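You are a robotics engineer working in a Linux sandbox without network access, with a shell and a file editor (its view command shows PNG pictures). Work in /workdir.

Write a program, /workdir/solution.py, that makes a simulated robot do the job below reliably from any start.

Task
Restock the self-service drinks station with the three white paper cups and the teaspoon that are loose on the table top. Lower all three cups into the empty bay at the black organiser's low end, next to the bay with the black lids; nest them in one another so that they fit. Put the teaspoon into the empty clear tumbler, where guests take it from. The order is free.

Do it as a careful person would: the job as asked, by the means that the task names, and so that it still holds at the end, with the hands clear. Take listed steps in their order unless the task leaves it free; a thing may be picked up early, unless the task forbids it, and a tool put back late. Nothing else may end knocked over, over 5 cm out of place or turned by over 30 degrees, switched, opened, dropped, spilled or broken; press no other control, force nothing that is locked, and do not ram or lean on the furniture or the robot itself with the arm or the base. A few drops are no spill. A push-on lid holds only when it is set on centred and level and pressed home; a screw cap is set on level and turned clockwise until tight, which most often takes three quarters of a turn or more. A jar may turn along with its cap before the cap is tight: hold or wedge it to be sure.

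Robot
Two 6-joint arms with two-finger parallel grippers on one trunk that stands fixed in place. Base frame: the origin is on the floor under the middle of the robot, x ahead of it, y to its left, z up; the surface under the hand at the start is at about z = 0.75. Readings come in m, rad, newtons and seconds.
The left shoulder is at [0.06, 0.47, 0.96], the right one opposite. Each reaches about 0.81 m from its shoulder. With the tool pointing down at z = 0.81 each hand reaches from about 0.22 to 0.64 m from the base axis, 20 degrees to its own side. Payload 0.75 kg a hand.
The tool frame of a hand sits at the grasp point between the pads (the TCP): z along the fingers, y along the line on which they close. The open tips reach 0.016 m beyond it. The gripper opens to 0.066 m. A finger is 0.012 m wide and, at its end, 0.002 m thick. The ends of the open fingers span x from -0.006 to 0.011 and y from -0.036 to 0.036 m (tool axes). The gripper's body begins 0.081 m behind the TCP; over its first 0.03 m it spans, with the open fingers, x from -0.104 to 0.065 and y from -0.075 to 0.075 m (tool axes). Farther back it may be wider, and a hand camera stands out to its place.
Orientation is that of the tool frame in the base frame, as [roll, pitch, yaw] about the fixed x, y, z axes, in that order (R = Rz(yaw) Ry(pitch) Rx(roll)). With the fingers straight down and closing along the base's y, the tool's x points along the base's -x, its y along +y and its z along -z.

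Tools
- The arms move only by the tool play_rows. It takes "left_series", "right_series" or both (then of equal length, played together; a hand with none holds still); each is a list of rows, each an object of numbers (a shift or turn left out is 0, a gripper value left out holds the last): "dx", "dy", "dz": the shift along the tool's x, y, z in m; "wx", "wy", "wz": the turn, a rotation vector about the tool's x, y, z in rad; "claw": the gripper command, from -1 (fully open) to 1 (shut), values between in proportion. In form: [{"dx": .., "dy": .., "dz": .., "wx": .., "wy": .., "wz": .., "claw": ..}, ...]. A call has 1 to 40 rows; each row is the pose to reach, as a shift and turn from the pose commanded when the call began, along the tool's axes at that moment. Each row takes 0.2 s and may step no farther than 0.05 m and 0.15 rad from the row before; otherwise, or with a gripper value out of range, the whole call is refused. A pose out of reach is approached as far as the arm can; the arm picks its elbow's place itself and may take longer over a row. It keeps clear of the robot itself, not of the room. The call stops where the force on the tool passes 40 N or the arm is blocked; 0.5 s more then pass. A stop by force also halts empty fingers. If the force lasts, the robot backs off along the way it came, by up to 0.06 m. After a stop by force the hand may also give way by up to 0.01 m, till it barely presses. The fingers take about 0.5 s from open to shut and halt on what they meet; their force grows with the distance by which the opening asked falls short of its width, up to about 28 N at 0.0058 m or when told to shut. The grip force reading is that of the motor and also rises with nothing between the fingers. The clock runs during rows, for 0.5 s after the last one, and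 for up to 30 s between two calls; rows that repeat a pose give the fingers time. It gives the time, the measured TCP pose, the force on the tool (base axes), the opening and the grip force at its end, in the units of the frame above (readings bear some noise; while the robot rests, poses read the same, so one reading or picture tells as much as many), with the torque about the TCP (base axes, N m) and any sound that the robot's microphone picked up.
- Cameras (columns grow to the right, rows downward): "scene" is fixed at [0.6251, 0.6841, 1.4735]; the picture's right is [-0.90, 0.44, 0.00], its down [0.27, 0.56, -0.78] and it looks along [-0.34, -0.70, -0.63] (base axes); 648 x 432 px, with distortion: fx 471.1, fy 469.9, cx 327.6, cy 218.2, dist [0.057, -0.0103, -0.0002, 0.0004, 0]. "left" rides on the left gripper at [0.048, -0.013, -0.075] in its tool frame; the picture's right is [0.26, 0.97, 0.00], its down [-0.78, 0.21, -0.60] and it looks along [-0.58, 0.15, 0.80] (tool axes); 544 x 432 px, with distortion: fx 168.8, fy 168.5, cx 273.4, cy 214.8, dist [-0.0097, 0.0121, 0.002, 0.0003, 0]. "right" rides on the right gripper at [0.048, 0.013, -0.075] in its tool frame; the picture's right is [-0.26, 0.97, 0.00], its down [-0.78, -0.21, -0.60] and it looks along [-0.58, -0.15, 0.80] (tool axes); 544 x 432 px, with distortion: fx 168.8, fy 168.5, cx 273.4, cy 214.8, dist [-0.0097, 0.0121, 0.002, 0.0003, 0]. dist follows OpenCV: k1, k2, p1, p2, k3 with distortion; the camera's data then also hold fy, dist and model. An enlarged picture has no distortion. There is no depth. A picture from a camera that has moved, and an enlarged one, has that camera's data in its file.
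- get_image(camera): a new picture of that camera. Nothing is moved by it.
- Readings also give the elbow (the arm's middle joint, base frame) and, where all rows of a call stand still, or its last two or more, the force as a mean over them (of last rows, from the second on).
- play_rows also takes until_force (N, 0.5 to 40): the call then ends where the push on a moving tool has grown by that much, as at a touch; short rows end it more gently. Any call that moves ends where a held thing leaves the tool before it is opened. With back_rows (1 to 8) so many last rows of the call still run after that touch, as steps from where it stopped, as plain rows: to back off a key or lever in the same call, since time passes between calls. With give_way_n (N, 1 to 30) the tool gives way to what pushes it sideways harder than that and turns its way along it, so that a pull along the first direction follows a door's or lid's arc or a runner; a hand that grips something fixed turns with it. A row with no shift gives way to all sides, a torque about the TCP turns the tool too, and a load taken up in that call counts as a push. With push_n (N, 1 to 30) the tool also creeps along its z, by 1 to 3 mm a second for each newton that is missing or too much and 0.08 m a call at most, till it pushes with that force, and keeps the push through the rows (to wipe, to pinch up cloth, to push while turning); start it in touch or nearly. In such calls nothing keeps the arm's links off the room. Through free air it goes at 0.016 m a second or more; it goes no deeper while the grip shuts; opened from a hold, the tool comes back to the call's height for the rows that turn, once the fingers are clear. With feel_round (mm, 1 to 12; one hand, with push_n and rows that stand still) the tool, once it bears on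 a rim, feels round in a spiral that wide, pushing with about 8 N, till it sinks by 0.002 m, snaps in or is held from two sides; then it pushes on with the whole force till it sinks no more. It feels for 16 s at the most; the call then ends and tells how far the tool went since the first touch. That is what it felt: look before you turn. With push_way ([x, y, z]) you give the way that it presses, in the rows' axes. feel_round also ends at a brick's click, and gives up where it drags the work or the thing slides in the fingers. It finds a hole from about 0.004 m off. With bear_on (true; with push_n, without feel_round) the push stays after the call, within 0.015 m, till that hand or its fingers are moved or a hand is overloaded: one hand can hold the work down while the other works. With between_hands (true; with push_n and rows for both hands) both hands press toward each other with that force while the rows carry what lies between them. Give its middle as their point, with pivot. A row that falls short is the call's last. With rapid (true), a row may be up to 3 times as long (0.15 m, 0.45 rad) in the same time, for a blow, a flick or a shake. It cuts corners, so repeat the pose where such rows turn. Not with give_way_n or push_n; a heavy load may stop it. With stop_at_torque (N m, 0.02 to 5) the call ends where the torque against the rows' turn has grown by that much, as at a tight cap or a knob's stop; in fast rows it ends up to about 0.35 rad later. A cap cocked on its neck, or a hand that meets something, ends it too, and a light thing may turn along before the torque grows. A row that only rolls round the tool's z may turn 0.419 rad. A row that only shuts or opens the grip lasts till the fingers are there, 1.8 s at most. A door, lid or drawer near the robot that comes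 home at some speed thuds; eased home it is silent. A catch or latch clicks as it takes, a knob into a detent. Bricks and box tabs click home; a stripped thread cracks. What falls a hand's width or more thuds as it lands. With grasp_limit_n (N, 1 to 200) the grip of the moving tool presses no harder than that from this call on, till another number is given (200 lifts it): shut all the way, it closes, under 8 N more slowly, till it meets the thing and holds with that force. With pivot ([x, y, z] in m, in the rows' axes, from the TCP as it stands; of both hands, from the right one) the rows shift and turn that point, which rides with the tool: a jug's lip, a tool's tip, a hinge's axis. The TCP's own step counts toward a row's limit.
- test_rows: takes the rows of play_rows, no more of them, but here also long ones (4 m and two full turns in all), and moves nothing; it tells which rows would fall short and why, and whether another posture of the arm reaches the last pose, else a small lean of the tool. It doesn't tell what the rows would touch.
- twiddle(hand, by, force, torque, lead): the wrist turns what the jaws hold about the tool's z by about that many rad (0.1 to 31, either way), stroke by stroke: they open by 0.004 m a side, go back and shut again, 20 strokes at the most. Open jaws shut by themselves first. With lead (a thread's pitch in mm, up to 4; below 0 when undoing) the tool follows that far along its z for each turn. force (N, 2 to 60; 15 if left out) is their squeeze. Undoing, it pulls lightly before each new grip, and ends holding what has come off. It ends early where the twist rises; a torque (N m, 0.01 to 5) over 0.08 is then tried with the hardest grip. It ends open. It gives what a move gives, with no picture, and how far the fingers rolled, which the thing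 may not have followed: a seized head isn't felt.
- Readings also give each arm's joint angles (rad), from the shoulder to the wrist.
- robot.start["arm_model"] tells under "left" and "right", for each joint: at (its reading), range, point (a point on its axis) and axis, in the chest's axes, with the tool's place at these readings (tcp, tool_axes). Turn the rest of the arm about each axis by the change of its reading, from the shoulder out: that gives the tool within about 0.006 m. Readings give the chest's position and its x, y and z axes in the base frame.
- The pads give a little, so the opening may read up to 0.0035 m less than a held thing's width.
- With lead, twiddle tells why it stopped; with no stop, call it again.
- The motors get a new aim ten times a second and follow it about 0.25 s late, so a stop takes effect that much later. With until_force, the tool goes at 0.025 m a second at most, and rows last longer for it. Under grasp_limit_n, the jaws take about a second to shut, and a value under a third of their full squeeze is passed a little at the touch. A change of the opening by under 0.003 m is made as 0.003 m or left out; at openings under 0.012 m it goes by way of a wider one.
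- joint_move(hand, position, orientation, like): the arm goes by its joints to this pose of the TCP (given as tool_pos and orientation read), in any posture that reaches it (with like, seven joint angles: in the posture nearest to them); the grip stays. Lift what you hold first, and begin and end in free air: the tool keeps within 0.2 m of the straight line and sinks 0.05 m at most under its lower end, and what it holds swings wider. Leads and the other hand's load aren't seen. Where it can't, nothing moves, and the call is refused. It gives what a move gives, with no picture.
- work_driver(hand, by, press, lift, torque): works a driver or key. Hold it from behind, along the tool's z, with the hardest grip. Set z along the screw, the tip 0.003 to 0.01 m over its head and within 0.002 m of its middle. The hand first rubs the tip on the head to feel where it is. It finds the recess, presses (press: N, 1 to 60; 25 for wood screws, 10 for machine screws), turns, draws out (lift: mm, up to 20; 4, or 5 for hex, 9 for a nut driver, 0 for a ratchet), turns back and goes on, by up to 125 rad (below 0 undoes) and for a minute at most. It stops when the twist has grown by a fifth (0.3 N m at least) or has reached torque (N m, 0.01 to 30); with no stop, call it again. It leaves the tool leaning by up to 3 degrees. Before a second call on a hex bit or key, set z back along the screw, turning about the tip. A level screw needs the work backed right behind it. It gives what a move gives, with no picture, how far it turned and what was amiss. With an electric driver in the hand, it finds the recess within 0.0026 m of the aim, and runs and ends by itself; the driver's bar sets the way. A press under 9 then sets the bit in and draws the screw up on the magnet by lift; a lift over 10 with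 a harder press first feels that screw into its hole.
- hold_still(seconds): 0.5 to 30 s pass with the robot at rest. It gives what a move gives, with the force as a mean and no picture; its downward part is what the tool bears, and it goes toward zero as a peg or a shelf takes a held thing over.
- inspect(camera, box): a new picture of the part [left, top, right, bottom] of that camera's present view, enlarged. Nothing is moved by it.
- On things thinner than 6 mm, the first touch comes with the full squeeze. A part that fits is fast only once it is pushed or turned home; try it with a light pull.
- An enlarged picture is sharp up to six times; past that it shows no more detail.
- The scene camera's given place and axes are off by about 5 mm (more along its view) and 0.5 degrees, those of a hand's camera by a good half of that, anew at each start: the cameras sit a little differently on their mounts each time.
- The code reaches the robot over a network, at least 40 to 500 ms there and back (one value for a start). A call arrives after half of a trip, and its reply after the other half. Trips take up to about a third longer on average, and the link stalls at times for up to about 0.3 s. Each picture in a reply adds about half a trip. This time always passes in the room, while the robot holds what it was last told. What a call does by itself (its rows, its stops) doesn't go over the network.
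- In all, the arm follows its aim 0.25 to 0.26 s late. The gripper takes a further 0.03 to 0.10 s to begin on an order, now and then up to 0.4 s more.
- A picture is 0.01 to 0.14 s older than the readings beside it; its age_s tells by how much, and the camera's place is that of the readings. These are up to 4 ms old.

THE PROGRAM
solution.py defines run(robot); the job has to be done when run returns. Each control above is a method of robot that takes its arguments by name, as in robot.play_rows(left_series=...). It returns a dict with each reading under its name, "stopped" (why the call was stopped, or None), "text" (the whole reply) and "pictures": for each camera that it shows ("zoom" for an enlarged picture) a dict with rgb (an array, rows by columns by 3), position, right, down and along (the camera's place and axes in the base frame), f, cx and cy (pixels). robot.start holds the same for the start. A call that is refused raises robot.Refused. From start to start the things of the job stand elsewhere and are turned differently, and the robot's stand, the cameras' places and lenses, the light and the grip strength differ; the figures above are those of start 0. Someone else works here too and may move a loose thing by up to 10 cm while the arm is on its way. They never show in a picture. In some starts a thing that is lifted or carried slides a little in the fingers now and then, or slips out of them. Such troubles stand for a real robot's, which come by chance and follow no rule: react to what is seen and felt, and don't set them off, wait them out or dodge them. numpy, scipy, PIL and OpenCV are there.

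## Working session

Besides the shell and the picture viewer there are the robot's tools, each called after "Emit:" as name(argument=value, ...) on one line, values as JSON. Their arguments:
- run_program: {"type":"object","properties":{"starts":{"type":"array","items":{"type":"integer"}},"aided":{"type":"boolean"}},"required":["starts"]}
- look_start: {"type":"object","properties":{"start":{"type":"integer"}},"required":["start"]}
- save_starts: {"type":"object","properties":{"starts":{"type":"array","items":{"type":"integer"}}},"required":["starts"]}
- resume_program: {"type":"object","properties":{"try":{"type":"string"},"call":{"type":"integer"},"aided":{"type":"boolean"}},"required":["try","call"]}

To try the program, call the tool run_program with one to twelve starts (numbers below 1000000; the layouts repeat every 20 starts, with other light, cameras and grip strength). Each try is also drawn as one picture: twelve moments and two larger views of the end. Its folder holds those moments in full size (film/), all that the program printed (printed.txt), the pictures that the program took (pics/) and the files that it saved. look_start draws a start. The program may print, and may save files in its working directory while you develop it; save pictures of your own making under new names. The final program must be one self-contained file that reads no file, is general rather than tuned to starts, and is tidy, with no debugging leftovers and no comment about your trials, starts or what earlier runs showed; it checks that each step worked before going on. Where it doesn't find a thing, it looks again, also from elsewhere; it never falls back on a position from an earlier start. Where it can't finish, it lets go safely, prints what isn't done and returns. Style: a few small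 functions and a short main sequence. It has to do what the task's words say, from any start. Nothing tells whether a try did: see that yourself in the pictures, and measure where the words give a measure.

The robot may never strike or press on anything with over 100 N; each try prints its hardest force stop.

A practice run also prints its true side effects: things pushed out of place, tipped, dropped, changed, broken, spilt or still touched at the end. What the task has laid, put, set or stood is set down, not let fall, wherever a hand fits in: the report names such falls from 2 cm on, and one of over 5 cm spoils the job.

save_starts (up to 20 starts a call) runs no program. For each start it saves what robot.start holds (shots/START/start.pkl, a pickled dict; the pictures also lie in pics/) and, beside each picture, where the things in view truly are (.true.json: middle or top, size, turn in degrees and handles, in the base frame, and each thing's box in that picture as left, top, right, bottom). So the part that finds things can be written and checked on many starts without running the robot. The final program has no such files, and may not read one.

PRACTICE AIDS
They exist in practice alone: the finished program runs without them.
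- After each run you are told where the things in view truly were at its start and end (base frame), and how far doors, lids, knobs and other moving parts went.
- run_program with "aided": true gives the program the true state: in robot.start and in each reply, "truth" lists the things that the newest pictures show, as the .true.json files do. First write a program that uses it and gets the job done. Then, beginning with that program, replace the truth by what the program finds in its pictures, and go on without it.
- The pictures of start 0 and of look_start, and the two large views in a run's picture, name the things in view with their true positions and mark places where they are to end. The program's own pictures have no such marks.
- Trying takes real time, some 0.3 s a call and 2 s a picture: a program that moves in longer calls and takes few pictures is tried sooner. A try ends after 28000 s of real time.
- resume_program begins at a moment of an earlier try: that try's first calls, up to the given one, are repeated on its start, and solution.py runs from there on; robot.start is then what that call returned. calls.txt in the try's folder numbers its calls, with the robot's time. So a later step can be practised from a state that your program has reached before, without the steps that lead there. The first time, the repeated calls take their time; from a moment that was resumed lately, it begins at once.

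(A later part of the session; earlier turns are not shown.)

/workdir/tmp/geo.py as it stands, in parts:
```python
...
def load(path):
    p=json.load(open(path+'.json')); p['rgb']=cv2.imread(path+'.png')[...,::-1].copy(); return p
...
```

```bash
cd /workdir/dev; cat > a_core.py <<'E'
import cv2
import numpy as np
from scipy.optimize import least_squares
from scipy.spatial.transform import Rotation

TABLE = 0.75
UP = np.array([0.0, 0.0, 1.0])
WORK_AREA = ((0.17, 0.78), (-0.42, 0.52))
JOINTS = [0, 1, 3, 4, 5, 6]


class Trouble(Exception):
    """A step did not work out."""


# ---------------------------------------------------------------- geometry

def unit(v):
    v = np.asarray(v, float)
    return v / np.linalg.norm(v, axis=-1, keepdims=True)


def rot(vector):
    return cv2.Rodrigues(np.asarray(vector, float))[0]


def rotvec(matrix):
    return Rotation.from_matrix(matrix[:3, :3]).as_rotvec()


def pose(axes=np.eye(3), place=(0, 0, 0)):
    frame = np.eye(4)
    frame[:3, :3], frame[:3, 3] = axes, place
    return frame


def inverse(frame):
    return pose(frame[:3, :3].T, -frame[:3, :3].T @ frame[:3, 3])


def apply(frame, points):
    return np.asarray(points) @ frame[:3, :3].T + frame[:3, 3]


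def shifted(frame, by):
    return pose(frame[:3, :3], frame[:3, 3] + by)


def nudged(frame, change):
    """The frame shifted by change[:3] and turned about its own origin by change[3:]."""
    return pose(rot(change[3:]) @ frame[:3, :3], frame[:3, 3] + change[:3])


def difference(start, goal):
    """The change that nudges start onto goal."""
    return np.r_[goal[:3, 3] - start[:3, 3], rotvec(goal[:3, :3] @ start[:3, :3].T)]


def heading(angle):
    return np.array([np.cos(angle), np.sin(angle), 0.0])


def tool_down(yaw, lean=0.0, tip=0.0):
    """Tool axes pointing down, leant towards the heading yaw and tipped about the tool's x."""
    return rot(UP * yaw) @ np.diag([-1.0, 1.0, -1.0]) @ rot([0, -lean, 0]) @ rot([tip, 0, 0])


def circle(radius, height=0.0, count=72):
    angles = np.linspace(0, 2 * np.pi, count, endpoint=False)
    return np.c_[radius * np.cos(angles), radius * np.sin(angles), np.full(count, height)]


# ---------------------------------------------------------------- pictures

class Grid:
    """A level raster over a part of the table; rows run along x, columns along y."""

    def __init__(self, area, height, cell):
        self.cell, self.origin = cell, np.array([area[0][0], area[1][0], height])
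        x, y = np.meshgrid(*(np.arange(*span, cell) for span in area), indexing="ij")
        self.points = np.dstack([x, y, np.full_like(x, height)]).astype(np.float32)

    def point(self, row, column):
        return self.origin + self.cell * np.stack([row, column, 0 * row], axis=-1)


class View:
    """A picture and the camera that took it; locate() gives its place by the latest calibration."""

    def __init__(self, picture, locate):
        self.rgb, self.locate = picture["rgb"], locate
        self.focus = np.array([picture["f"], picture.get("fy", picture["f"])])
        self.centre = np.array([picture["cx"], picture["cy"]])
        self.dist = np.asarray(picture.get("dist", np.zeros(5)), float)

    def project(self, points):
        """Pixels of the points; those behind the camera land far outside the picture."""
        local = apply(inverse(self.locate()), points)
        x, y = (np.clip(local[..., i] / np.maximum(local[..., 2], 1e-6), -3, 3) for i in (0, 1))
        k1, k2, p1, p2, k3 = self.dist
        r2 = x * x + y * y
        gain = 1 + r2 * (k1 + r2 * (k2 + r2 * k3))
        bent = np.stack([x * gain + 2 * p1 * x * y + p2 * (r2 + 2 * x * x),
                         y * gain + 2 * p2 * x * y + p1 * (r2 + 2 * y * y)], axis=-1)
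        return np.where(((r2 < 5) & (local[..., 2] > 0.005))[..., None], bent * self.focus + self.centre, -1e4)

    def shows(self, pixels, margin=1):
        size = np.array(self.rgb.shape[1::-1])
        return ((pixels >= margin) & (pixels <= size - 1 - margin)).all(axis=-1)

    def from_above(self, grid):
        """The picture redrawn on the grid, and where that is valid."""
        pixels = self.project(grid.points).astype(np.float32)
        drawn = cv2.remap(self.rgb, pixels, None, cv2.INTER_LINEAR, borderMode=cv2.BORDER_REPLICATE)
        return drawn, self.shows(pixels)


def camera_pose(picture):
    axes = np.array([picture["right"], picture["down"], picture["along"]], float).T
    return pose(Rotation.from_matrix(axes).as_matrix(), picture["position"])


def on_table(camera, rays):
    """Where rays, given in the camera's axes, meet the table."""
    rays = rays @ camera[:3, :3].T
    return camera[:3, 3] + rays * ((TABLE - camera[2, 3]) / rays[:, 2])[:, None]


def texture(view, grid):
    """The fine pattern of the table top, whatever the light; zero where the view has none."""
    rgb, valid = view.from_above(grid)
    camera = view.locate()[:3, 3]
    valid &= np.linalg.norm(grid.points - camera, axis=2) < 2.2 * (camera[2] - TABLE)
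    grey = np.log(rgb[..., 1:].mean(axis=2, dtype=np.float32) + 8)
    fine = cv2.GaussianBlur(grey, (0, 0), 0.0015 / grid.cell) - cv2.GaussianBlur(grey, (0, 0), 0.006 / grid.cell)
    return np.tanh(fine / 0.03) * cv2.erode(valid.astype(np.uint8), np.ones((9, 9)))


def peak_offset(before, at, after):
    return 0.5 * (before - after) / np.minimum(before + after - 2 * at, -1e-9)


def match_texture(seen, reference, grid, reach):
    """Pairs of grid points at which patches of the two patterns agree, outliers dropped."""
    half, reach = round(0.02 / grid.cell), round(reach / grid.cell)
    padded, pairs = np.pad(reference, reach), []
    for i in range(half, seen.shape[0] - half, half):
        for j in range(half, seen.shape[1] - half, half):
            patch = seen[i - half:i + half + 1, j - half:j + half + 1]
            if (patch == 0).mean() > 0.05:
                continue
            window = padded[i - half:i + half + 1 + 2 * reach, j - half:j + half + 1 + 2 * reach]
            fit = cv2.matchTemplate(window, patch, cv2.TM_CCOEFF_NORMED)
            a, b = np.unravel_index(fit.argmax(), fit.shape)
            if fit[a, b] > 0.5 and 0 < a < 2 * reach and 0 < b < 2 * reach:
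                pairs.append([i, j, i + a - reach + peak_offset(*fit[a - 1:a + 2, b]),
                              j + b - reach + peak_offset(*fit[a, b - 1:b + 2])])
    pairs = np.array(pairs, float).reshape(-1, 4)
    keep = np.zeros(len(pairs), bool)
    if len(pairs) >= 15:
        keep = cv2.findHomography(pairs[:, :2], pairs[:, 2:], cv2.RANSAC, 1.2, maxIters=5000)[1].ravel() > 0
    pairs = pairs[keep] if keep.sum() >= 15 else pairs[:0]
    return grid.point(*pairs[:, :2].T), grid.point(*pairs[:, 2:].T)


# ---------------------------------------------------------------- kinematics

class Chain:
    """The joints of one arm as the robot describes them."""

    def __init__(self, model, chest):
        self.zero, self.limits = np.array(model["at"])[JOINTS], np.array(model["range"])[JOINTS]
        self.points, self.axes = np.array(model["point"])[JOINTS] + chest, unit(np.array(model["axis"])[JOINTS])
        axes = Rotation.from_matrix(np.array(model["tool_axes"]).T).as_matrix()
        self.tool = pose(axes, np.array(model["tcp"]) + chest)

    def links(self, angles):
        """The tool's pose, and a point on each joint's axis and that axis."""
        frame, points, axes = np.eye(4), [], []
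        for point, axis, turn in zip(self.points, self.axes, angles - self.zero):
            points.append(apply(frame, point))
            axes.append(frame[:3, :3] @ axis)
            turned = rot(axis * turn)
            frame = frame @ pose(turned, point - turned @ point)
        return frame @ self.tool, np.array(points), np.array(axes)

    def forward(self, angles):
        return self.links(angles)[0]

    def solve(self, goal, angles):
        """The joint angles next to the given ones that put the tool at the goal, or None."""
        for _ in range(30):
            tool, points, axes = self.links(angles)
            error = difference(tool, goal)
            if np.abs(error).max() < 2e-5:
                return angles
            jacobian = np.c_[np.cross(axes, tool[:3, 3] - points), axes].T
            step = np.linalg.solve(jacobian.T @ jacobian + 1e-6 * np.eye(6), jacobian.T @ error)
            angles = angles + step * min(1, 0.5 / np.abs(step).max())
        return None
E
cat > ../tmp/e5.py <<'E'
import sys,pickle,time; sys.path.insert(0,'../dev')
from a_core import *
np.set_printoptions(precision=2,suppress=True,linewidth=170)
SIG=np.r_[0.03,0.003,0.003,0.07,0.07,0.07,[0.015]*3,[0.003]*3,[0.005]*3]
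class Hand:
    def __init__(s,start,side):
        s.chain=Chain(start['arm_model'][side],start['chest position']); s.e=np.zeros(15)
        T=pose(Rotation.from_euler('xyz',start[side+'_orientation']).as_matrix(),start[side+'_tool_pos'])
        s.mount=inverse(T)@camera_pose(start['pictures'][side])
    def tool(s,q): return shifted(s.chain.forward(q+s.e[:6]),s.e[6:9])
    def view(s,pic,q):
        q=s.chain.solve(camera_pose(pic)@inverse(s.mount),q)
        v=View(pic,lambda: s.tool(q)@nudged(s.mount,s.e[9:])); v.q=q; return v
class Scene:
    def __init__(s,start): s.e=np.zeros(6); s.P=camera_pose(start['pictures']['scene'])
    def locate(s): return nudged(s.P,s.e)
def calib(d,use,which='pic'):
    sc=Scene(d['start']); H={k:Hand(d['start'],k) for k in('left','right')}
    sv=[View(p,sc.locate) for p in d['scene'][1:]]
    V=[H[v['side']].view(v[which],v['q']) for v in d['views']]
    parts=[sc,H['left'],H['right']]; sig=np.r_[0.006,0.006,0.006,0.007,0.007,0.007,SIG,SIG]
    def setx(x): sc.e,H['left'].e,H['right'].e=x[:6],x[6:21],x[21:]
    x=np.zeros(36)
    for cell,reach in((0.002,0.07),(0.001,0.005)):
        g=Grid(WORK_AREA,TABLE,cell); ref=np.zeros(g.points.shape[:2],np.float32)
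        for v in sv:
            t=texture(v,g); ref[t!=0]=t[t!=0]
        obs=[]
        for k in use:
            a,b=match_texture(texture(V[k],g),ref,g,reach)
            obs.append((V[k],apply(inverse(V[k].locate()),a),apply(inverse(sc.locate()),b)))
        print([len(o[1]) for o in obs])
        def res(x):
            setx(x); S=sc.locate()
            return np.concatenate([(on_table(v.locate(),a)-on_table(S,b))[:,:2].ravel()/cell for v,a,b in obs]+[0.5*x/sig])
        r=least_squares(res,x,x_scale=sig,loss='soft_l1',f_scale=1); x=r.x; setx(x)
        print('rms',r.fun[:-36].std()*cell*1000)
    print('scene',x[:3]*1000,np.degrees(x[3:6]))
    for h in H.values(): print(np.degrees(h.e[:6]),h.e[6:12]*1000,np.degrees(h.e[12:]))
    return sc,H,V,sv
if __name__=='__main__':
  for s in (0,5):
    d=pickle.load(open(f'../runs/003_start{s}/exp1.pkl','rb'))
    t=time.time(); A=calib(d,range(32)); print(time.time()-t)
    for use,wh in ((range(32),'zoom'),([0,3,8,10,11,18,23,26,29,30,31],'pic'),([0,3,8,10,11,18,23,26,29,30,31],'zoom')):
        B=calib(d,use,wh)
        E=np.array([difference(A[1][v['side']].tool(v['q']),B[1][v['side']].tool(v['q'])) for v in d['views']])
        print('  vs all: mean',E[:,:3].mean(0)*1000,'sd',E[:,:3].std(0)*1000,np.degrees(E[:,3:]).std(0))
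E
cd ../tmp; python3 e5.py
```

```text
[104, 33, 178, 107, 167, 159, 105, 30, 34, 27, 79, 178, 38, 16, 0, 0, 32, 80, 165, 98, 68, 26, 92, 209, 200, 183, 195, 148, 124, 123, 100, 229]
rms 1.6576360664533736
[112, 63, 140, 89, 170, 137, 108, 37, 45, 41, 87, 167, 51, 37, 16, 40, 49, 96, 132, 103, 70, 39, 94, 221, 189, 176, 212, 156, 130, 141, 96, 238]
rms 0.5390094552887049
scene [ 0.46 -2.1   1.73] [ 0.01 -0.07  0.08]
[-0.29  0.13 -0.19  3.28  3.22 -2.88] [ 9.48  8.59  1.02 -5.84  1.19  5.08] [-0.37 -0.19  0.01]
[-0.85  0.06 -0.03  0.02  0.39  1.79] [-12.95   4.71   0.22   2.64   0.43  -5.29] [ 0.   -0.19  0.01]
58.52191877365112
[60, 42, 95, 88, 85, 90, 65, 40, 37, 34, 39, 137, 26, 0, 0, 0, 0, 15, 79, 74, 39, 17, 61, 149, 131, 146, 165, 79, 81, 54, 35, 132]
rms 1.3700699119120652
[74, 56, 101, 99, 94, 102, 77, 41, 53, 41, 52, 160, 32, 23, 20, 17, 25, 21, 87, 71, 42, 30, 70, 162, 141, 151, 183, 93, 86, 60, 42, 153]
rms 0.4598061484441935
scene [-0.06 -1.75  2.16] [ 0.04 -0.08  0.22]
[-0.42 -0.04 -0.01  3.28  3.23 -2.84] [10.26  7.22  0.37 -5.27  1.11  5.02] [-0.34 -0.25  0.01]
[-0.63 -0.03  0.02  0.01  0.4   1.86] [-9.84  3.85 -0.06  2.76  0.37 -4.97] [ 0.02 -0.16  0.01]
  vs all: mean [ 0.95 -0.13 -0.21] sd [0.53 0.15 0.28] [0.01 0.02 0.01]
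[104, 107, 34, 79, 178, 165, 209, 195, 123, 100, 229]
rms 0.7482859945386306
[106, 79, 46, 88, 192, 128, 217, 212, 128, 97, 227]
rms 0.4671611083114847
scene [-0.15 -1.81 -0.02] [-0.06 -0.1   0.24]
[-0.4  -0.08 -0.07  3.36  3.27 -2.82] [11.43  7.43 -0.95 -6.32  1.24  4.54] [-0.38 -0.12  0.01]
[-0.79  0.21  0.02 -0.    0.26  1.69] [-10.34   4.01   1.48   2.77   0.3   -5.61] [-0.02 -0.23  0.01]
  vs all: mean [ 1.85 -0.33 -0.81] sd [0.42 0.1  0.43] [0.02 0.02 0.02]
[60, 88, 37, 39, 137, 79, 149, 165, 54, 35, 132]
rms 0.7060131409082233
[70, 106, 41, 54, 152, 88, 162, 185, 59, 40, 148]
rms 0.39448709836499385
scene [-0.27 -1.88 -0.44] [-0.05 -0.08  0.23]
[-0.38 -0.2  -0.01  3.41  3.35 -2.81] [12.08  7.79 -2.14 -5.77  0.7   4.35] [-0.41 -0.18  0.02]
[-0.73  0.2   0.01  0.04  0.26  1.78] [-10.02   4.09   1.59   2.55   0.49  -5.05] [ 0.04 -0.14  0.01]
  vs all: mean [ 1.76  0.17 -1.2 ] sd [0.43 0.16 0.84] [0.04 0.01 0.02]
[116, 86, 238, 150, 208, 265, 116, 56, 83, 52, 160, 273, 55, 29, 54, 78, 80, 175, 214, 204, 51, 22, 112, 240, 229, 236, 230, 142, 149, 110, 96, 286]
rms 1.3450029635199334
[133, 111, 271, 149, 218, 256, 136, 57, 94, 53, 142, 298, 61, 35, 56, 91, 105, 156, 216, 215, 79, 37, 115, 296, 285, 252, 242, 191, 184, 127, 138, 329]
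rms 0.6318208043271207
scene [ 0.62  0.47 -8.95] [-0.62 -0.45 -0.03]
[-0.42  0.22  0.41  0.89 -2.79  1.62] [-5.43 -3.15  3.02 -1.36  2.62 -1.25] [-0.01  0.17 -0.02]
[ 2.    0.4  -0.3  -6.03  0.38  2.71] [ 1.46  0.18 -1.05 -1.12  3.29  0.58] [ 0.03 -0.22 -0.01]
64.11034870147705
[58, 47, 50, 69, 71, 55, 59, 43, 58, 37, 63, 133, 44, 24, 39, 38, 19, 27, 95, 77, 26, 31, 54, 157, 159, 165, 171, 71, 78, 42, 50, 161]
rms 1.3394149982346215
[61, 64, 66, 72, 76, 57, 71, 48, 62, 55, 70, 148, 55, 35, 39, 49, 39, 36, 107, 93, 32, 39, 69, 193, 196, 184, 190, 81, 92, 47, 51, 167]
rms 0.50782594232766
scene [ 0.37 -0.12 -6.  ] [-0.46 -0.58 -0.06]
[-0.48  0.01  0.31  0.87 -2.57  1.65] [-5.02 -1.41  0.55 -0.44  1.78 -1.87] [-0.05  0.07 -0.02]
[ 1.99  0.31 -0.22 -6.01  0.35  2.72] [ 2.67  2.19 -0.96 -0.8   3.35  0.84] [ 0.08 -0.22 -0.01]
  vs all: mean [ 0.46  2.22 -0.2 ] sd [0.43 0.29 0.42] [0.03 0.03 0.05]
[116, 150, 83, 160, 273, 214, 240, 230, 110, 96, 286]
rms 0.756908545091969
[139, 144, 86, 164, 292, 209, 310, 238, 123, 141, 326]
rms 0.4791217672546675
scene [ 0.42 -0.51 -8.85] [-0.45 -0.59 -0.14]
[-0.66  0.83 -0.55  0.77 -2.39  1.41] [-6.6  -1.17  0.25 -0.02  3.1  -2.15] [ 0.09 -0.01 -0.03]
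[ 1.89  0.24 -0.12 -6.02  0.32  2.66] [ 3.83  4.4  -1.76 -0.91  3.17  1.11] [ 0.04 -0.26 -0.01]
  vs all: mean [ 2.4   2.35 -1.76] sd [0.32 0.83 1.06] [0.05 0.02 0.05]
[58, 69, 58, 63, 133, 95, 157, 171, 42, 50, 161]
rms 0.7193200232662305
[77, 79, 55, 67, 160, 103, 196, 189, 47, 52, 166]
rms 0.4226438324778371
scene [ 0.37 -0.57 -6.89] [-0.44 -0.62 -0.13]
[-0.58  0.45 -0.23  0.85 -2.43  1.48] [-5.72 -0.69 -0.58 -0.14  2.16 -2.49] [ 0.01  0.05 -0.02]
[ 1.9   0.12 -0.   -6.08  0.3   2.72] [ 3.31  4.3  -2.16 -0.38  3.11  0.67] [ 0.06 -0.28 -0.01]
  vs all: mean [ 1.7   2.65 -1.51] sd [0.26 0.38 0.75] [0.02 0.01 0.06]
```

```bash
cd /workdir/tmp; cat > e6.py <<'E'
from e5 import *
import e5
e5.SIG[1:3]=0.0007
for s in (0,5):
    d=pickle.load(open(f'../runs/003_start{s}/exp1.pkl','rb'))
    sc,H,V,sv=calib(d,range(32),'zoom')
    pickle.dump((sc.e,H['left'].e,H['right'].e),open(f'cal{s}.pkl','wb'))
E
python3 e6.py | grep -v '^\[[0-9]*,'
cat > ld.py <<'E'
from e5 import *
def load(s):
    d=pickle.load(open(f'../runs/003_start{s}/exp1.pkl','rb'))
    sc=Scene(d['start']); H={k:Hand(d['start'],k) for k in('left','right')}
    sc.e,H['left'].e,H['right'].e=pickle.load(open(f'cal{s}.pkl','rb'))
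    sv=[View(p,sc.locate) for p in d['scene']]
    V=[H[v['side']].view(v['pic'],v['q']) for v in d['views']]; Z=[H[v['side']].view(v['zoom'],v['q']) for v in d['views']]
    return d,sc,H,sv,V,Z
def draw(v,polys,k=2,gamma=0.6,col=(0,255,0),dots=False):
    im=cv2.resize((255*(v.rgb[...,::-1]/255)**gamma).astype(np.uint8),None,fx=k,fy=k,interpolation=cv2.INTER_CUBIC)
    for P in polys:
        uv=(v.project(np.array(P,float))+0.5)*k-0.5
        if dots:
            for u in uv:
                if abs(u).max()<9000: cv2.circle(im,tuple(np.round(u*16).astype(int)),16,col,-1,cv2.LINE_AA,4)
        elif np.abs(uv).max()<9000: cv2.polylines(im,[np.round(uv*16).astype(np.int32)],False,col,1,cv2.LINE_AA,4)
    return im
def mont(ims,n,name='a.png'):
    h=max(i.shape[0] for i in ims); w=max(i.shape[1] for i in ims)
    ims=[cv2.copyMakeBorder(i,0,h-i.shape[0],0,w-i.shape[1],0) for i in ims]
    while len(ims)%n: ims.append(ims[0]*0)
    cv2.imwrite(name,np.vstack([np.hstack(ims[i:i+n]) for i in range(0,len(ims),n)]))
E
cat > e7.py <<'E'
from ld import *
ims=[]
for s in (0,5):
    d,sc,H,sv,V,Z=load(s)
    for k in (14,28):
        T=H[d['views'][k]['side']].tool(Z[k].q)
        polys=[apply(T,[[-.006,y*.033,.016],[.006,y*.033,.016],[.006,y*.035,.016],[-.006,y*.035,.016],[-.006,y*.033,.016]]) for y in(-1,1)]+[apply(T,[[0,y*.033,z] for z in (0,-.01)]) for y in(-1,1)]
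        ims.append(draw(Z[k],polys))
mont(ims,2)
E
python3 e7.py
```

```text
rms 1.3702186909040934
rms 0.4506136964980551
scene [-0.02 -1.75  2.1 ] [ 0.04 -0.07  0.22]
[-0.41 -0.05  0.    3.27  3.21 -2.85] [10.14  7.21  0.49 -5.2   1.04  5.06] [-0.34 -0.26  0.01]
[-0.63 -0.01  0.03  0.    0.38  1.87] [-9.99  3.85  0.08  2.74  0.34 -5.03] [ 0.02 -0.15  0.01]
rms 1.3429821897895253
rms 0.507563782662054
scene [ 0.26 -0.21 -6.32] [-0.47 -0.59 -0.08]
[-0.44  0.    0.28  0.88 -2.54  1.65] [-4.57 -1.2   0.19 -0.4   1.75 -1.85] [-0.06  0.06 -0.02]
[ 2.01  0.15 -0.12 -6.04  0.37  2.78] [ 2.89  2.55 -1.67 -0.92  3.17  0.9 ] [ 0.05 -0.2  -0.01]
```

View /workdir/tmp/a.png

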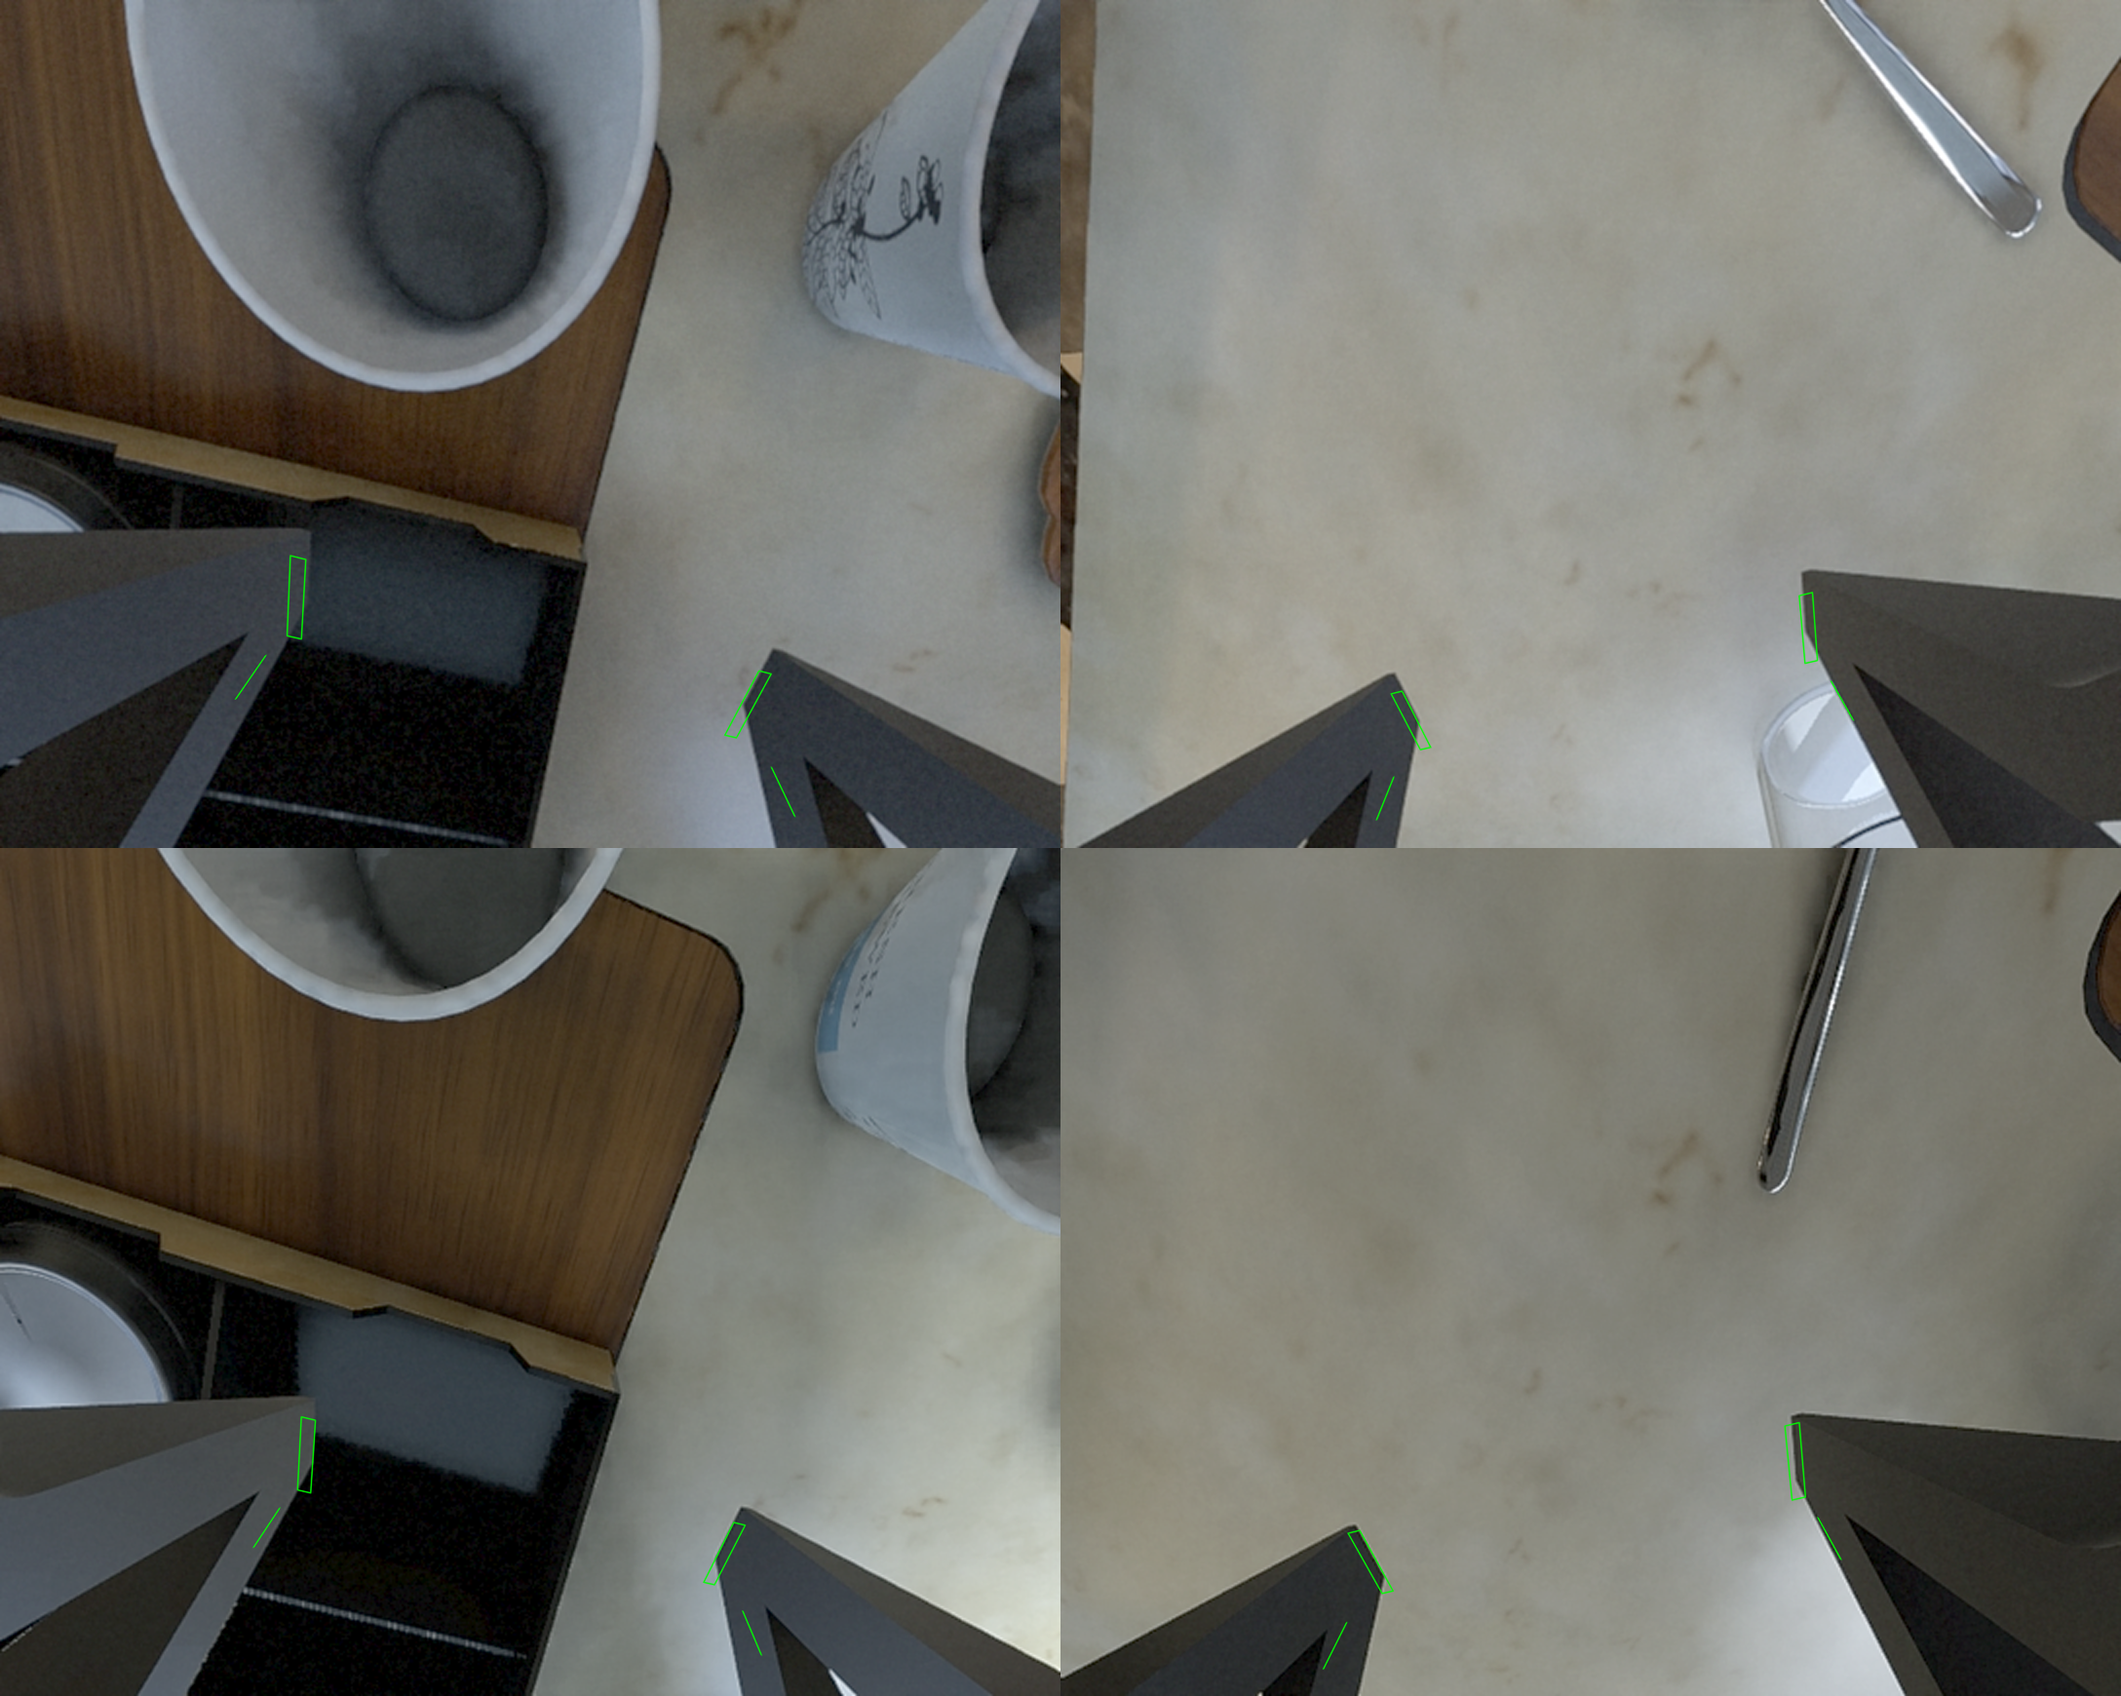

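```bash
cd /workdir/tmp; cat > e8.py <<'E'
from ld import *
x0,x1,x2,x3=0.541,0.650,0.727,0.87
y0,y1,y2=-0.022,0.093,0.234
h0,h2=0.80,0.865
def zt(x): return h0+(h2-h0)*min(1,(x-x0)/(x2-x0))
def org():
    P=[[[x,y,zt(x)] for x in (x0,x2,x3)] for y in (y0,y1,y2)]+[[[x,y,zt(x)] for y in (y0,y2)] for x in (x0,x1,x2,x3)]
    P+=[[[x0,y0,h0],[x0,y0,.75],[x0,y2,.75],[x0,y2,h0]],[[x0,y2,.75],[x3,y2,.75],[x3,y2,h2]]]
    return P
ims=[]
d,sc,H,sv,V,Z=load(0)
ims+=[draw(sv[2],org(),k=1.5,gamma=0.45),draw(Z[13],org(),k=1.5,gamma=0.45)]
d,sc,H,sv,V,Z=load(5)
ims+=[draw(sv[4],org(),k=1.5,gamma=0.45),draw(V[10],org(),k=1.5,gamma=0.45)]
mont(ims,2)
E
python3 e8.py
```

```text
(no output)
```

View /workdir/tmp/a.png

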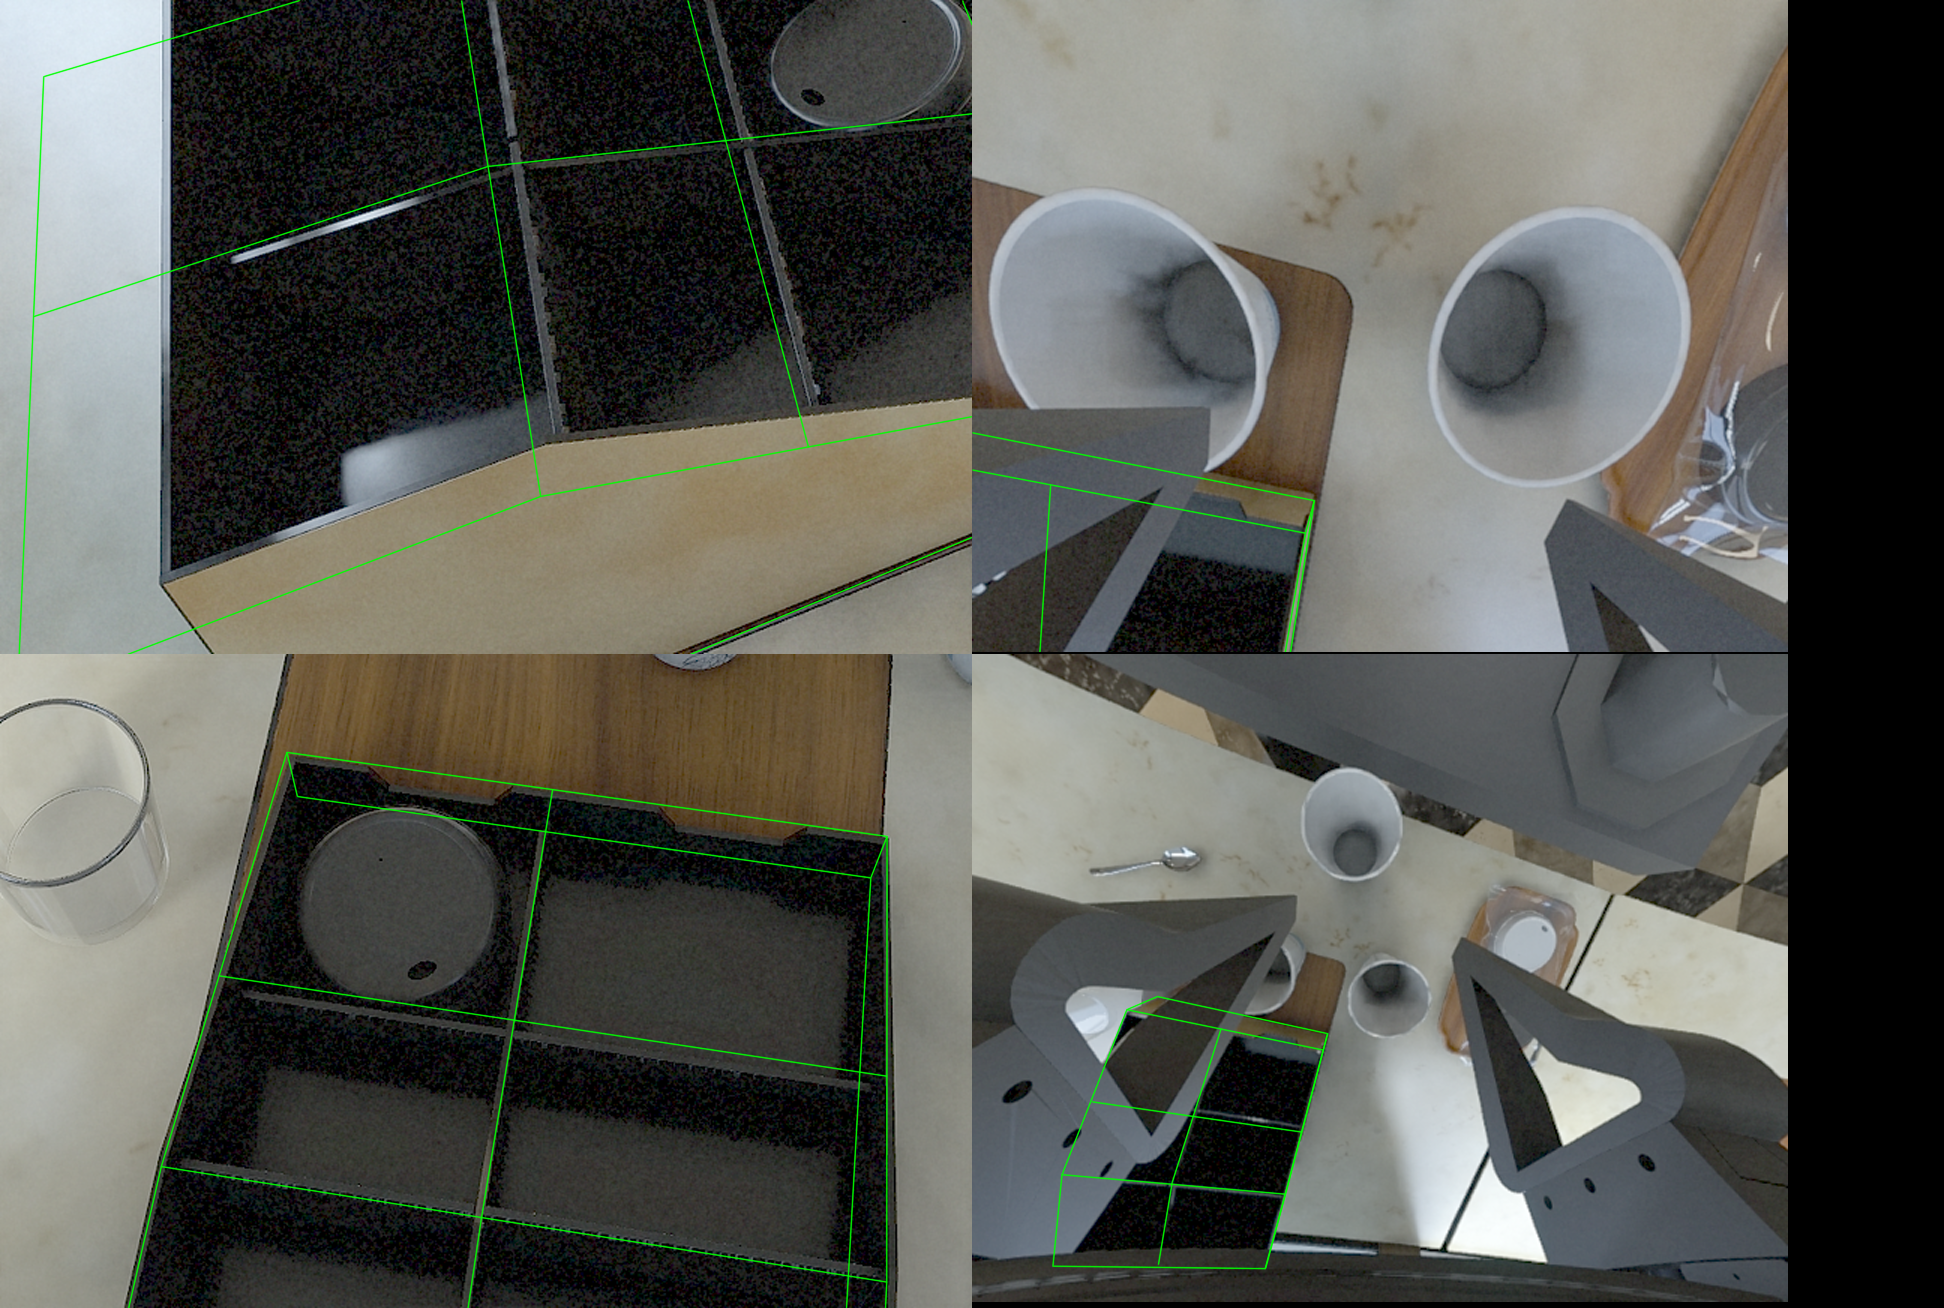

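```bash
cd /workdir/dev; cat > b_fit.py <<'E'


# ---------------------------------------------------------------- fitting outlines to pictures

STEP = 0.0002


def slopes(rgb, blur):
    """Brightness gradient of a picture, in units of its noise."""
    grey = np.sqrt(cv2.GaussianBlur(rgb.astype(np.float32) @ np.float32([0.2, 0.35, 0.45]), (0, 0), blur) + 10)
    gradient = np.dstack([cv2.Sobel(grey, -1, 1, 0), cv2.Sobel(grey, -1, 0, 1)])
    return gradient / max(np.median(np.linalg.norm(gradient, axis=2)), 0.05)


def edge_table(view, outline, values, reach):
    """For each visible point of an outline: how well an edge fits at each step across it, and how the
    values move the point across. An outline is a wire (points, directions, radius, brighter or darker)."""
    eye = view.locate()[:3, 3]
    points, along, radius, shade = outline(values, eye)
    pixels = view.project(points)
    jacobian = np.stack([view.project(points + 1e-4 * axis) - pixels for axis in np.eye(3)], axis=-1) / 1e-4
    seen = view.shows(pixels, 3)
    tangent = unit(np.einsum("nij,nj->ni", jacobian, along)[seen])
    normal = tangent[:, ::-1] * [1, -1]
    across = np.einsum("ni,nij->nj", normal, jacobian[seen])
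    scale = np.linalg.norm(across, axis=1, keepdims=True)
    steps = np.arange(-round(reach / STEP), round(reach / STEP) + 1) * STEP
    table = np.zeros((len(normal), len(steps)))
    for side in (-1, 1) if seen.any() else ():
        offsets = (steps + side * np.broadcast_to(radius, seen.shape)[seen, None]) * scale
        places = (pixels[seen, None] + offsets[..., None] * normal[:, None]).astype(np.float32)
        gradient = cv2.remap(view.slopes, places, None, cv2.INTER_LINEAR)
        rise = -side * np.einsum("nmi,ni->nm", gradient, normal)
        stray = np.abs(np.einsum("nmi,ni->nm", gradient, tangent))
        table += 0.5 * np.log1p(np.maximum(np.abs(rise) * np.where(rise * shade < 0, 0.4, 1) - stray, 0) / 2)
    moved = [(outline(values + 1e-5 * axis, eye)[0] - points)[seen] / 1e-5 for axis in np.eye(len(values))]
    return table, np.einsum("knj,nj->nk", np.array(moved), across / scale)


def best_change(table, slope, spread):
    """The change of the values that puts most of the outline on edges, by a narrowing random search."""
    random = np.random.default_rng(0)
    mean, scatter = np.zeros(len(spread)), np.eye(len(spread))
    rows, last = np.arange(len(table)), table.shape[1] - 1
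    for _ in range(8 + 2 * len(spread)):
        trials = random.multivariate_normal(mean, scatter, 600)
        places = (trials * spread) @ slope.T / STEP + last / 2
        soft = gaussian_filter1d(table, max(0.12 * places.std(axis=0).mean(), 0.5), axis=1, mode="nearest")
        low = np.clip(places.astype(int), 0, last - 1)
        part = np.clip(places - low, 0, 1)
        score = (soft[rows, low] * (1 - part) + soft[rows, low + 1] * part).sum(axis=1)
        best = trials[np.argsort(score - 0.2 * (trials ** 2).sum(axis=1))[-40:]]
        mean, scatter = best.mean(axis=0), 0.15 * scatter + np.cov(best.T)
    return mean * spread


def fit_outline(views, outline, guess, spread, reach=0.012):
    """Fits the outline's values to the pictures; also gives, per picture, the share of it that lies on edges."""
    values, spread = np.array(guess, float), np.array(spread, float)
    for share in (1, 0.3):
        table, slope = map(np.concatenate, zip(*(edge_table(view, outline, values, share * reach) for view in views)))
        if len(table) < 12:
            return values, np.zeros(len(views))
        values = values + best_change(table, slope, share * spread)
    return values, support(views, outline, values)


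def support(views, outline, values):
    """Per picture, the share of the outline that lies on clear edges."""
    return np.array([(edge_table(view, outline, values, 0.0004)[0].max(axis=1) > 0.8).sum()
                     / len(outline(values, view.locate()[:3, 3])[0]) for view in views])


def wire(*paths, gap=0.004):
    """Evenly spaced points along broken lines, and the direction at each."""
    points, along = [], []
    for path in paths:
        for start, end in zip(np.array(path[:-1], float), np.array(path[1:], float)):
            count = max(2, round(np.linalg.norm(end - start) / gap))
            points.append(start + (np.arange(count)[:, None] + 0.5) / count * (end - start))
            along.append(np.tile(unit(end - start), (count, 1)))
    return np.concatenate(points), np.concatenate(along)
E
python3 - <<'E'
s=open('a_core.py').read()
s=s.replace("from scipy.optimize import least_squares","from scipy.ndimage import gaussian_filter1d\nfrom scipy.optimize import least_squares").replace("import cv2\n","from functools import cached_property\n\nimport cv2\n",1)
s=s.replace('''    def project(self, points):''','''    @cached_property
    def slopes(self):
        return slopes(self.rgb, 0.9)

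    def project(self, points):''')
open('a_core.py','w').write(s)
E
cd ../tmp; sed -i 's/^from a_core import \*/exec(open("..\/dev\/a_core.py").read()+open("..\/dev\/b_fit.py").read())/' e5.py
cat > e9.py <<'E'
from ld import *
def seg(a,b,n):
    a=np.array(a);b=np.array(b); return a+(np.arange(n)[:,None]+.5)/n*(b-a),np.tile(unit(b-a),(n,1))
def paths(v):
    ox,oy,yaw,W,x2,x3,h0,h2,x1,y1=v
    zt=lambda x: h0+(h2-h0)*min(1,x/x2)
    P=[[[x,y,zt(x)] for x in (0,x2,x3)] for y in (0,-W)]+[[[x,y,zt(x)] for y in (0,-W)] for x in (0,x3)]
    Q=[[[x1,y,zt(x1)] for y in (0,-W)],[[x,-y1,zt(x)] for x in (0,x2)]]
    T=pose(rot(UP*yaw),[ox,oy,0])
    return [apply(T,p) for p in P+Q]
def outline(v,eye):
    PP=paths(v); S=[seg(a,b,30) for p in PP for a,b in zip(p[:-1],p[1:])]
    r=np.zeros(30*len(S)); r[-60:]=0.0015
    return np.concatenate([s[0] for s in S]),np.concatenate([s[1] for s in S]),r,1
ims=[]
for s,ks in((0,[10,1,16,17,14,15,3,11]),(5,[10,1,16,17,14,15,3,11])):
    d,sc,H,sv,V,Z=load(s)
    views=sv+[V[k] for k in ks]
    v=np.array([.541,.234,0,.256,.18,.30,.80,.89,.108,.14])
    for it in range(3):
        v,sup=fit_outline(views,outline,v,[.003,.003,.01,.004,.008,.02,.005,.008,.004,.003],reach=0.03 if it<2 else 0.008)
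        print(v*1000,sup)
    ims+=[draw(sv[0],paths(v),k=1.5,gamma=0.45),draw(V[16],paths(v),k=1.5,gamma=0.45)]
mont(ims,2)
E
time python3 e9.py
```

```text
[538.78 233.06 -13.   254.57 182.31 287.88 802.24 884.44  94.36 135.06] [0.66 0.25 0.34 0.03 0.1  0.   0.   0.35 0.7  0.74 0.26 0.55 0.23 0.17 0.68]
[538.77 233.06 -12.98 254.57 181.78 287.97 802.23 884.19  94.36 135.07] [0.67 0.25 0.33 0.03 0.1  0.   0.   0.35 0.7  0.73 0.26 0.55 0.23 0.18 0.67]
[538.77 233.06 -12.97 254.57 181.81 287.97 802.23 884.2   94.36 135.07] [0.67 0.25 0.33 0.03 0.1  0.   0.   0.35 0.7  0.73 0.26 0.55 0.23 0.18 0.67]
[544.16 234.62   0.21 255.06 181.01 292.69 799.77 881.71  94.72 134.55] [0.34 0.   0.   0.   0.35 0.   0.   0.37 0.76 0.62 0.37 0.57 0.23 0.38 0.6 ]
[544.16 234.62   0.21 255.06 181.01 292.68 799.77 881.71  94.72 134.55] [0.34 0.   0.   0.   0.35 0.   0.   0.37 0.76 0.62 0.37 0.57 0.23 0.38 0.6 ]
[544.16 234.62   0.21 255.06 181.01 292.66 799.77 881.71  94.72 134.55] [0.34 0.   0.   0.   0.35 0.   0.   0.37 0.76 0.62 0.37 0.57 0.23 0.38 0.6 ]
real	0m47.270s
user	1m17.118s
sys	0m3.559s
```

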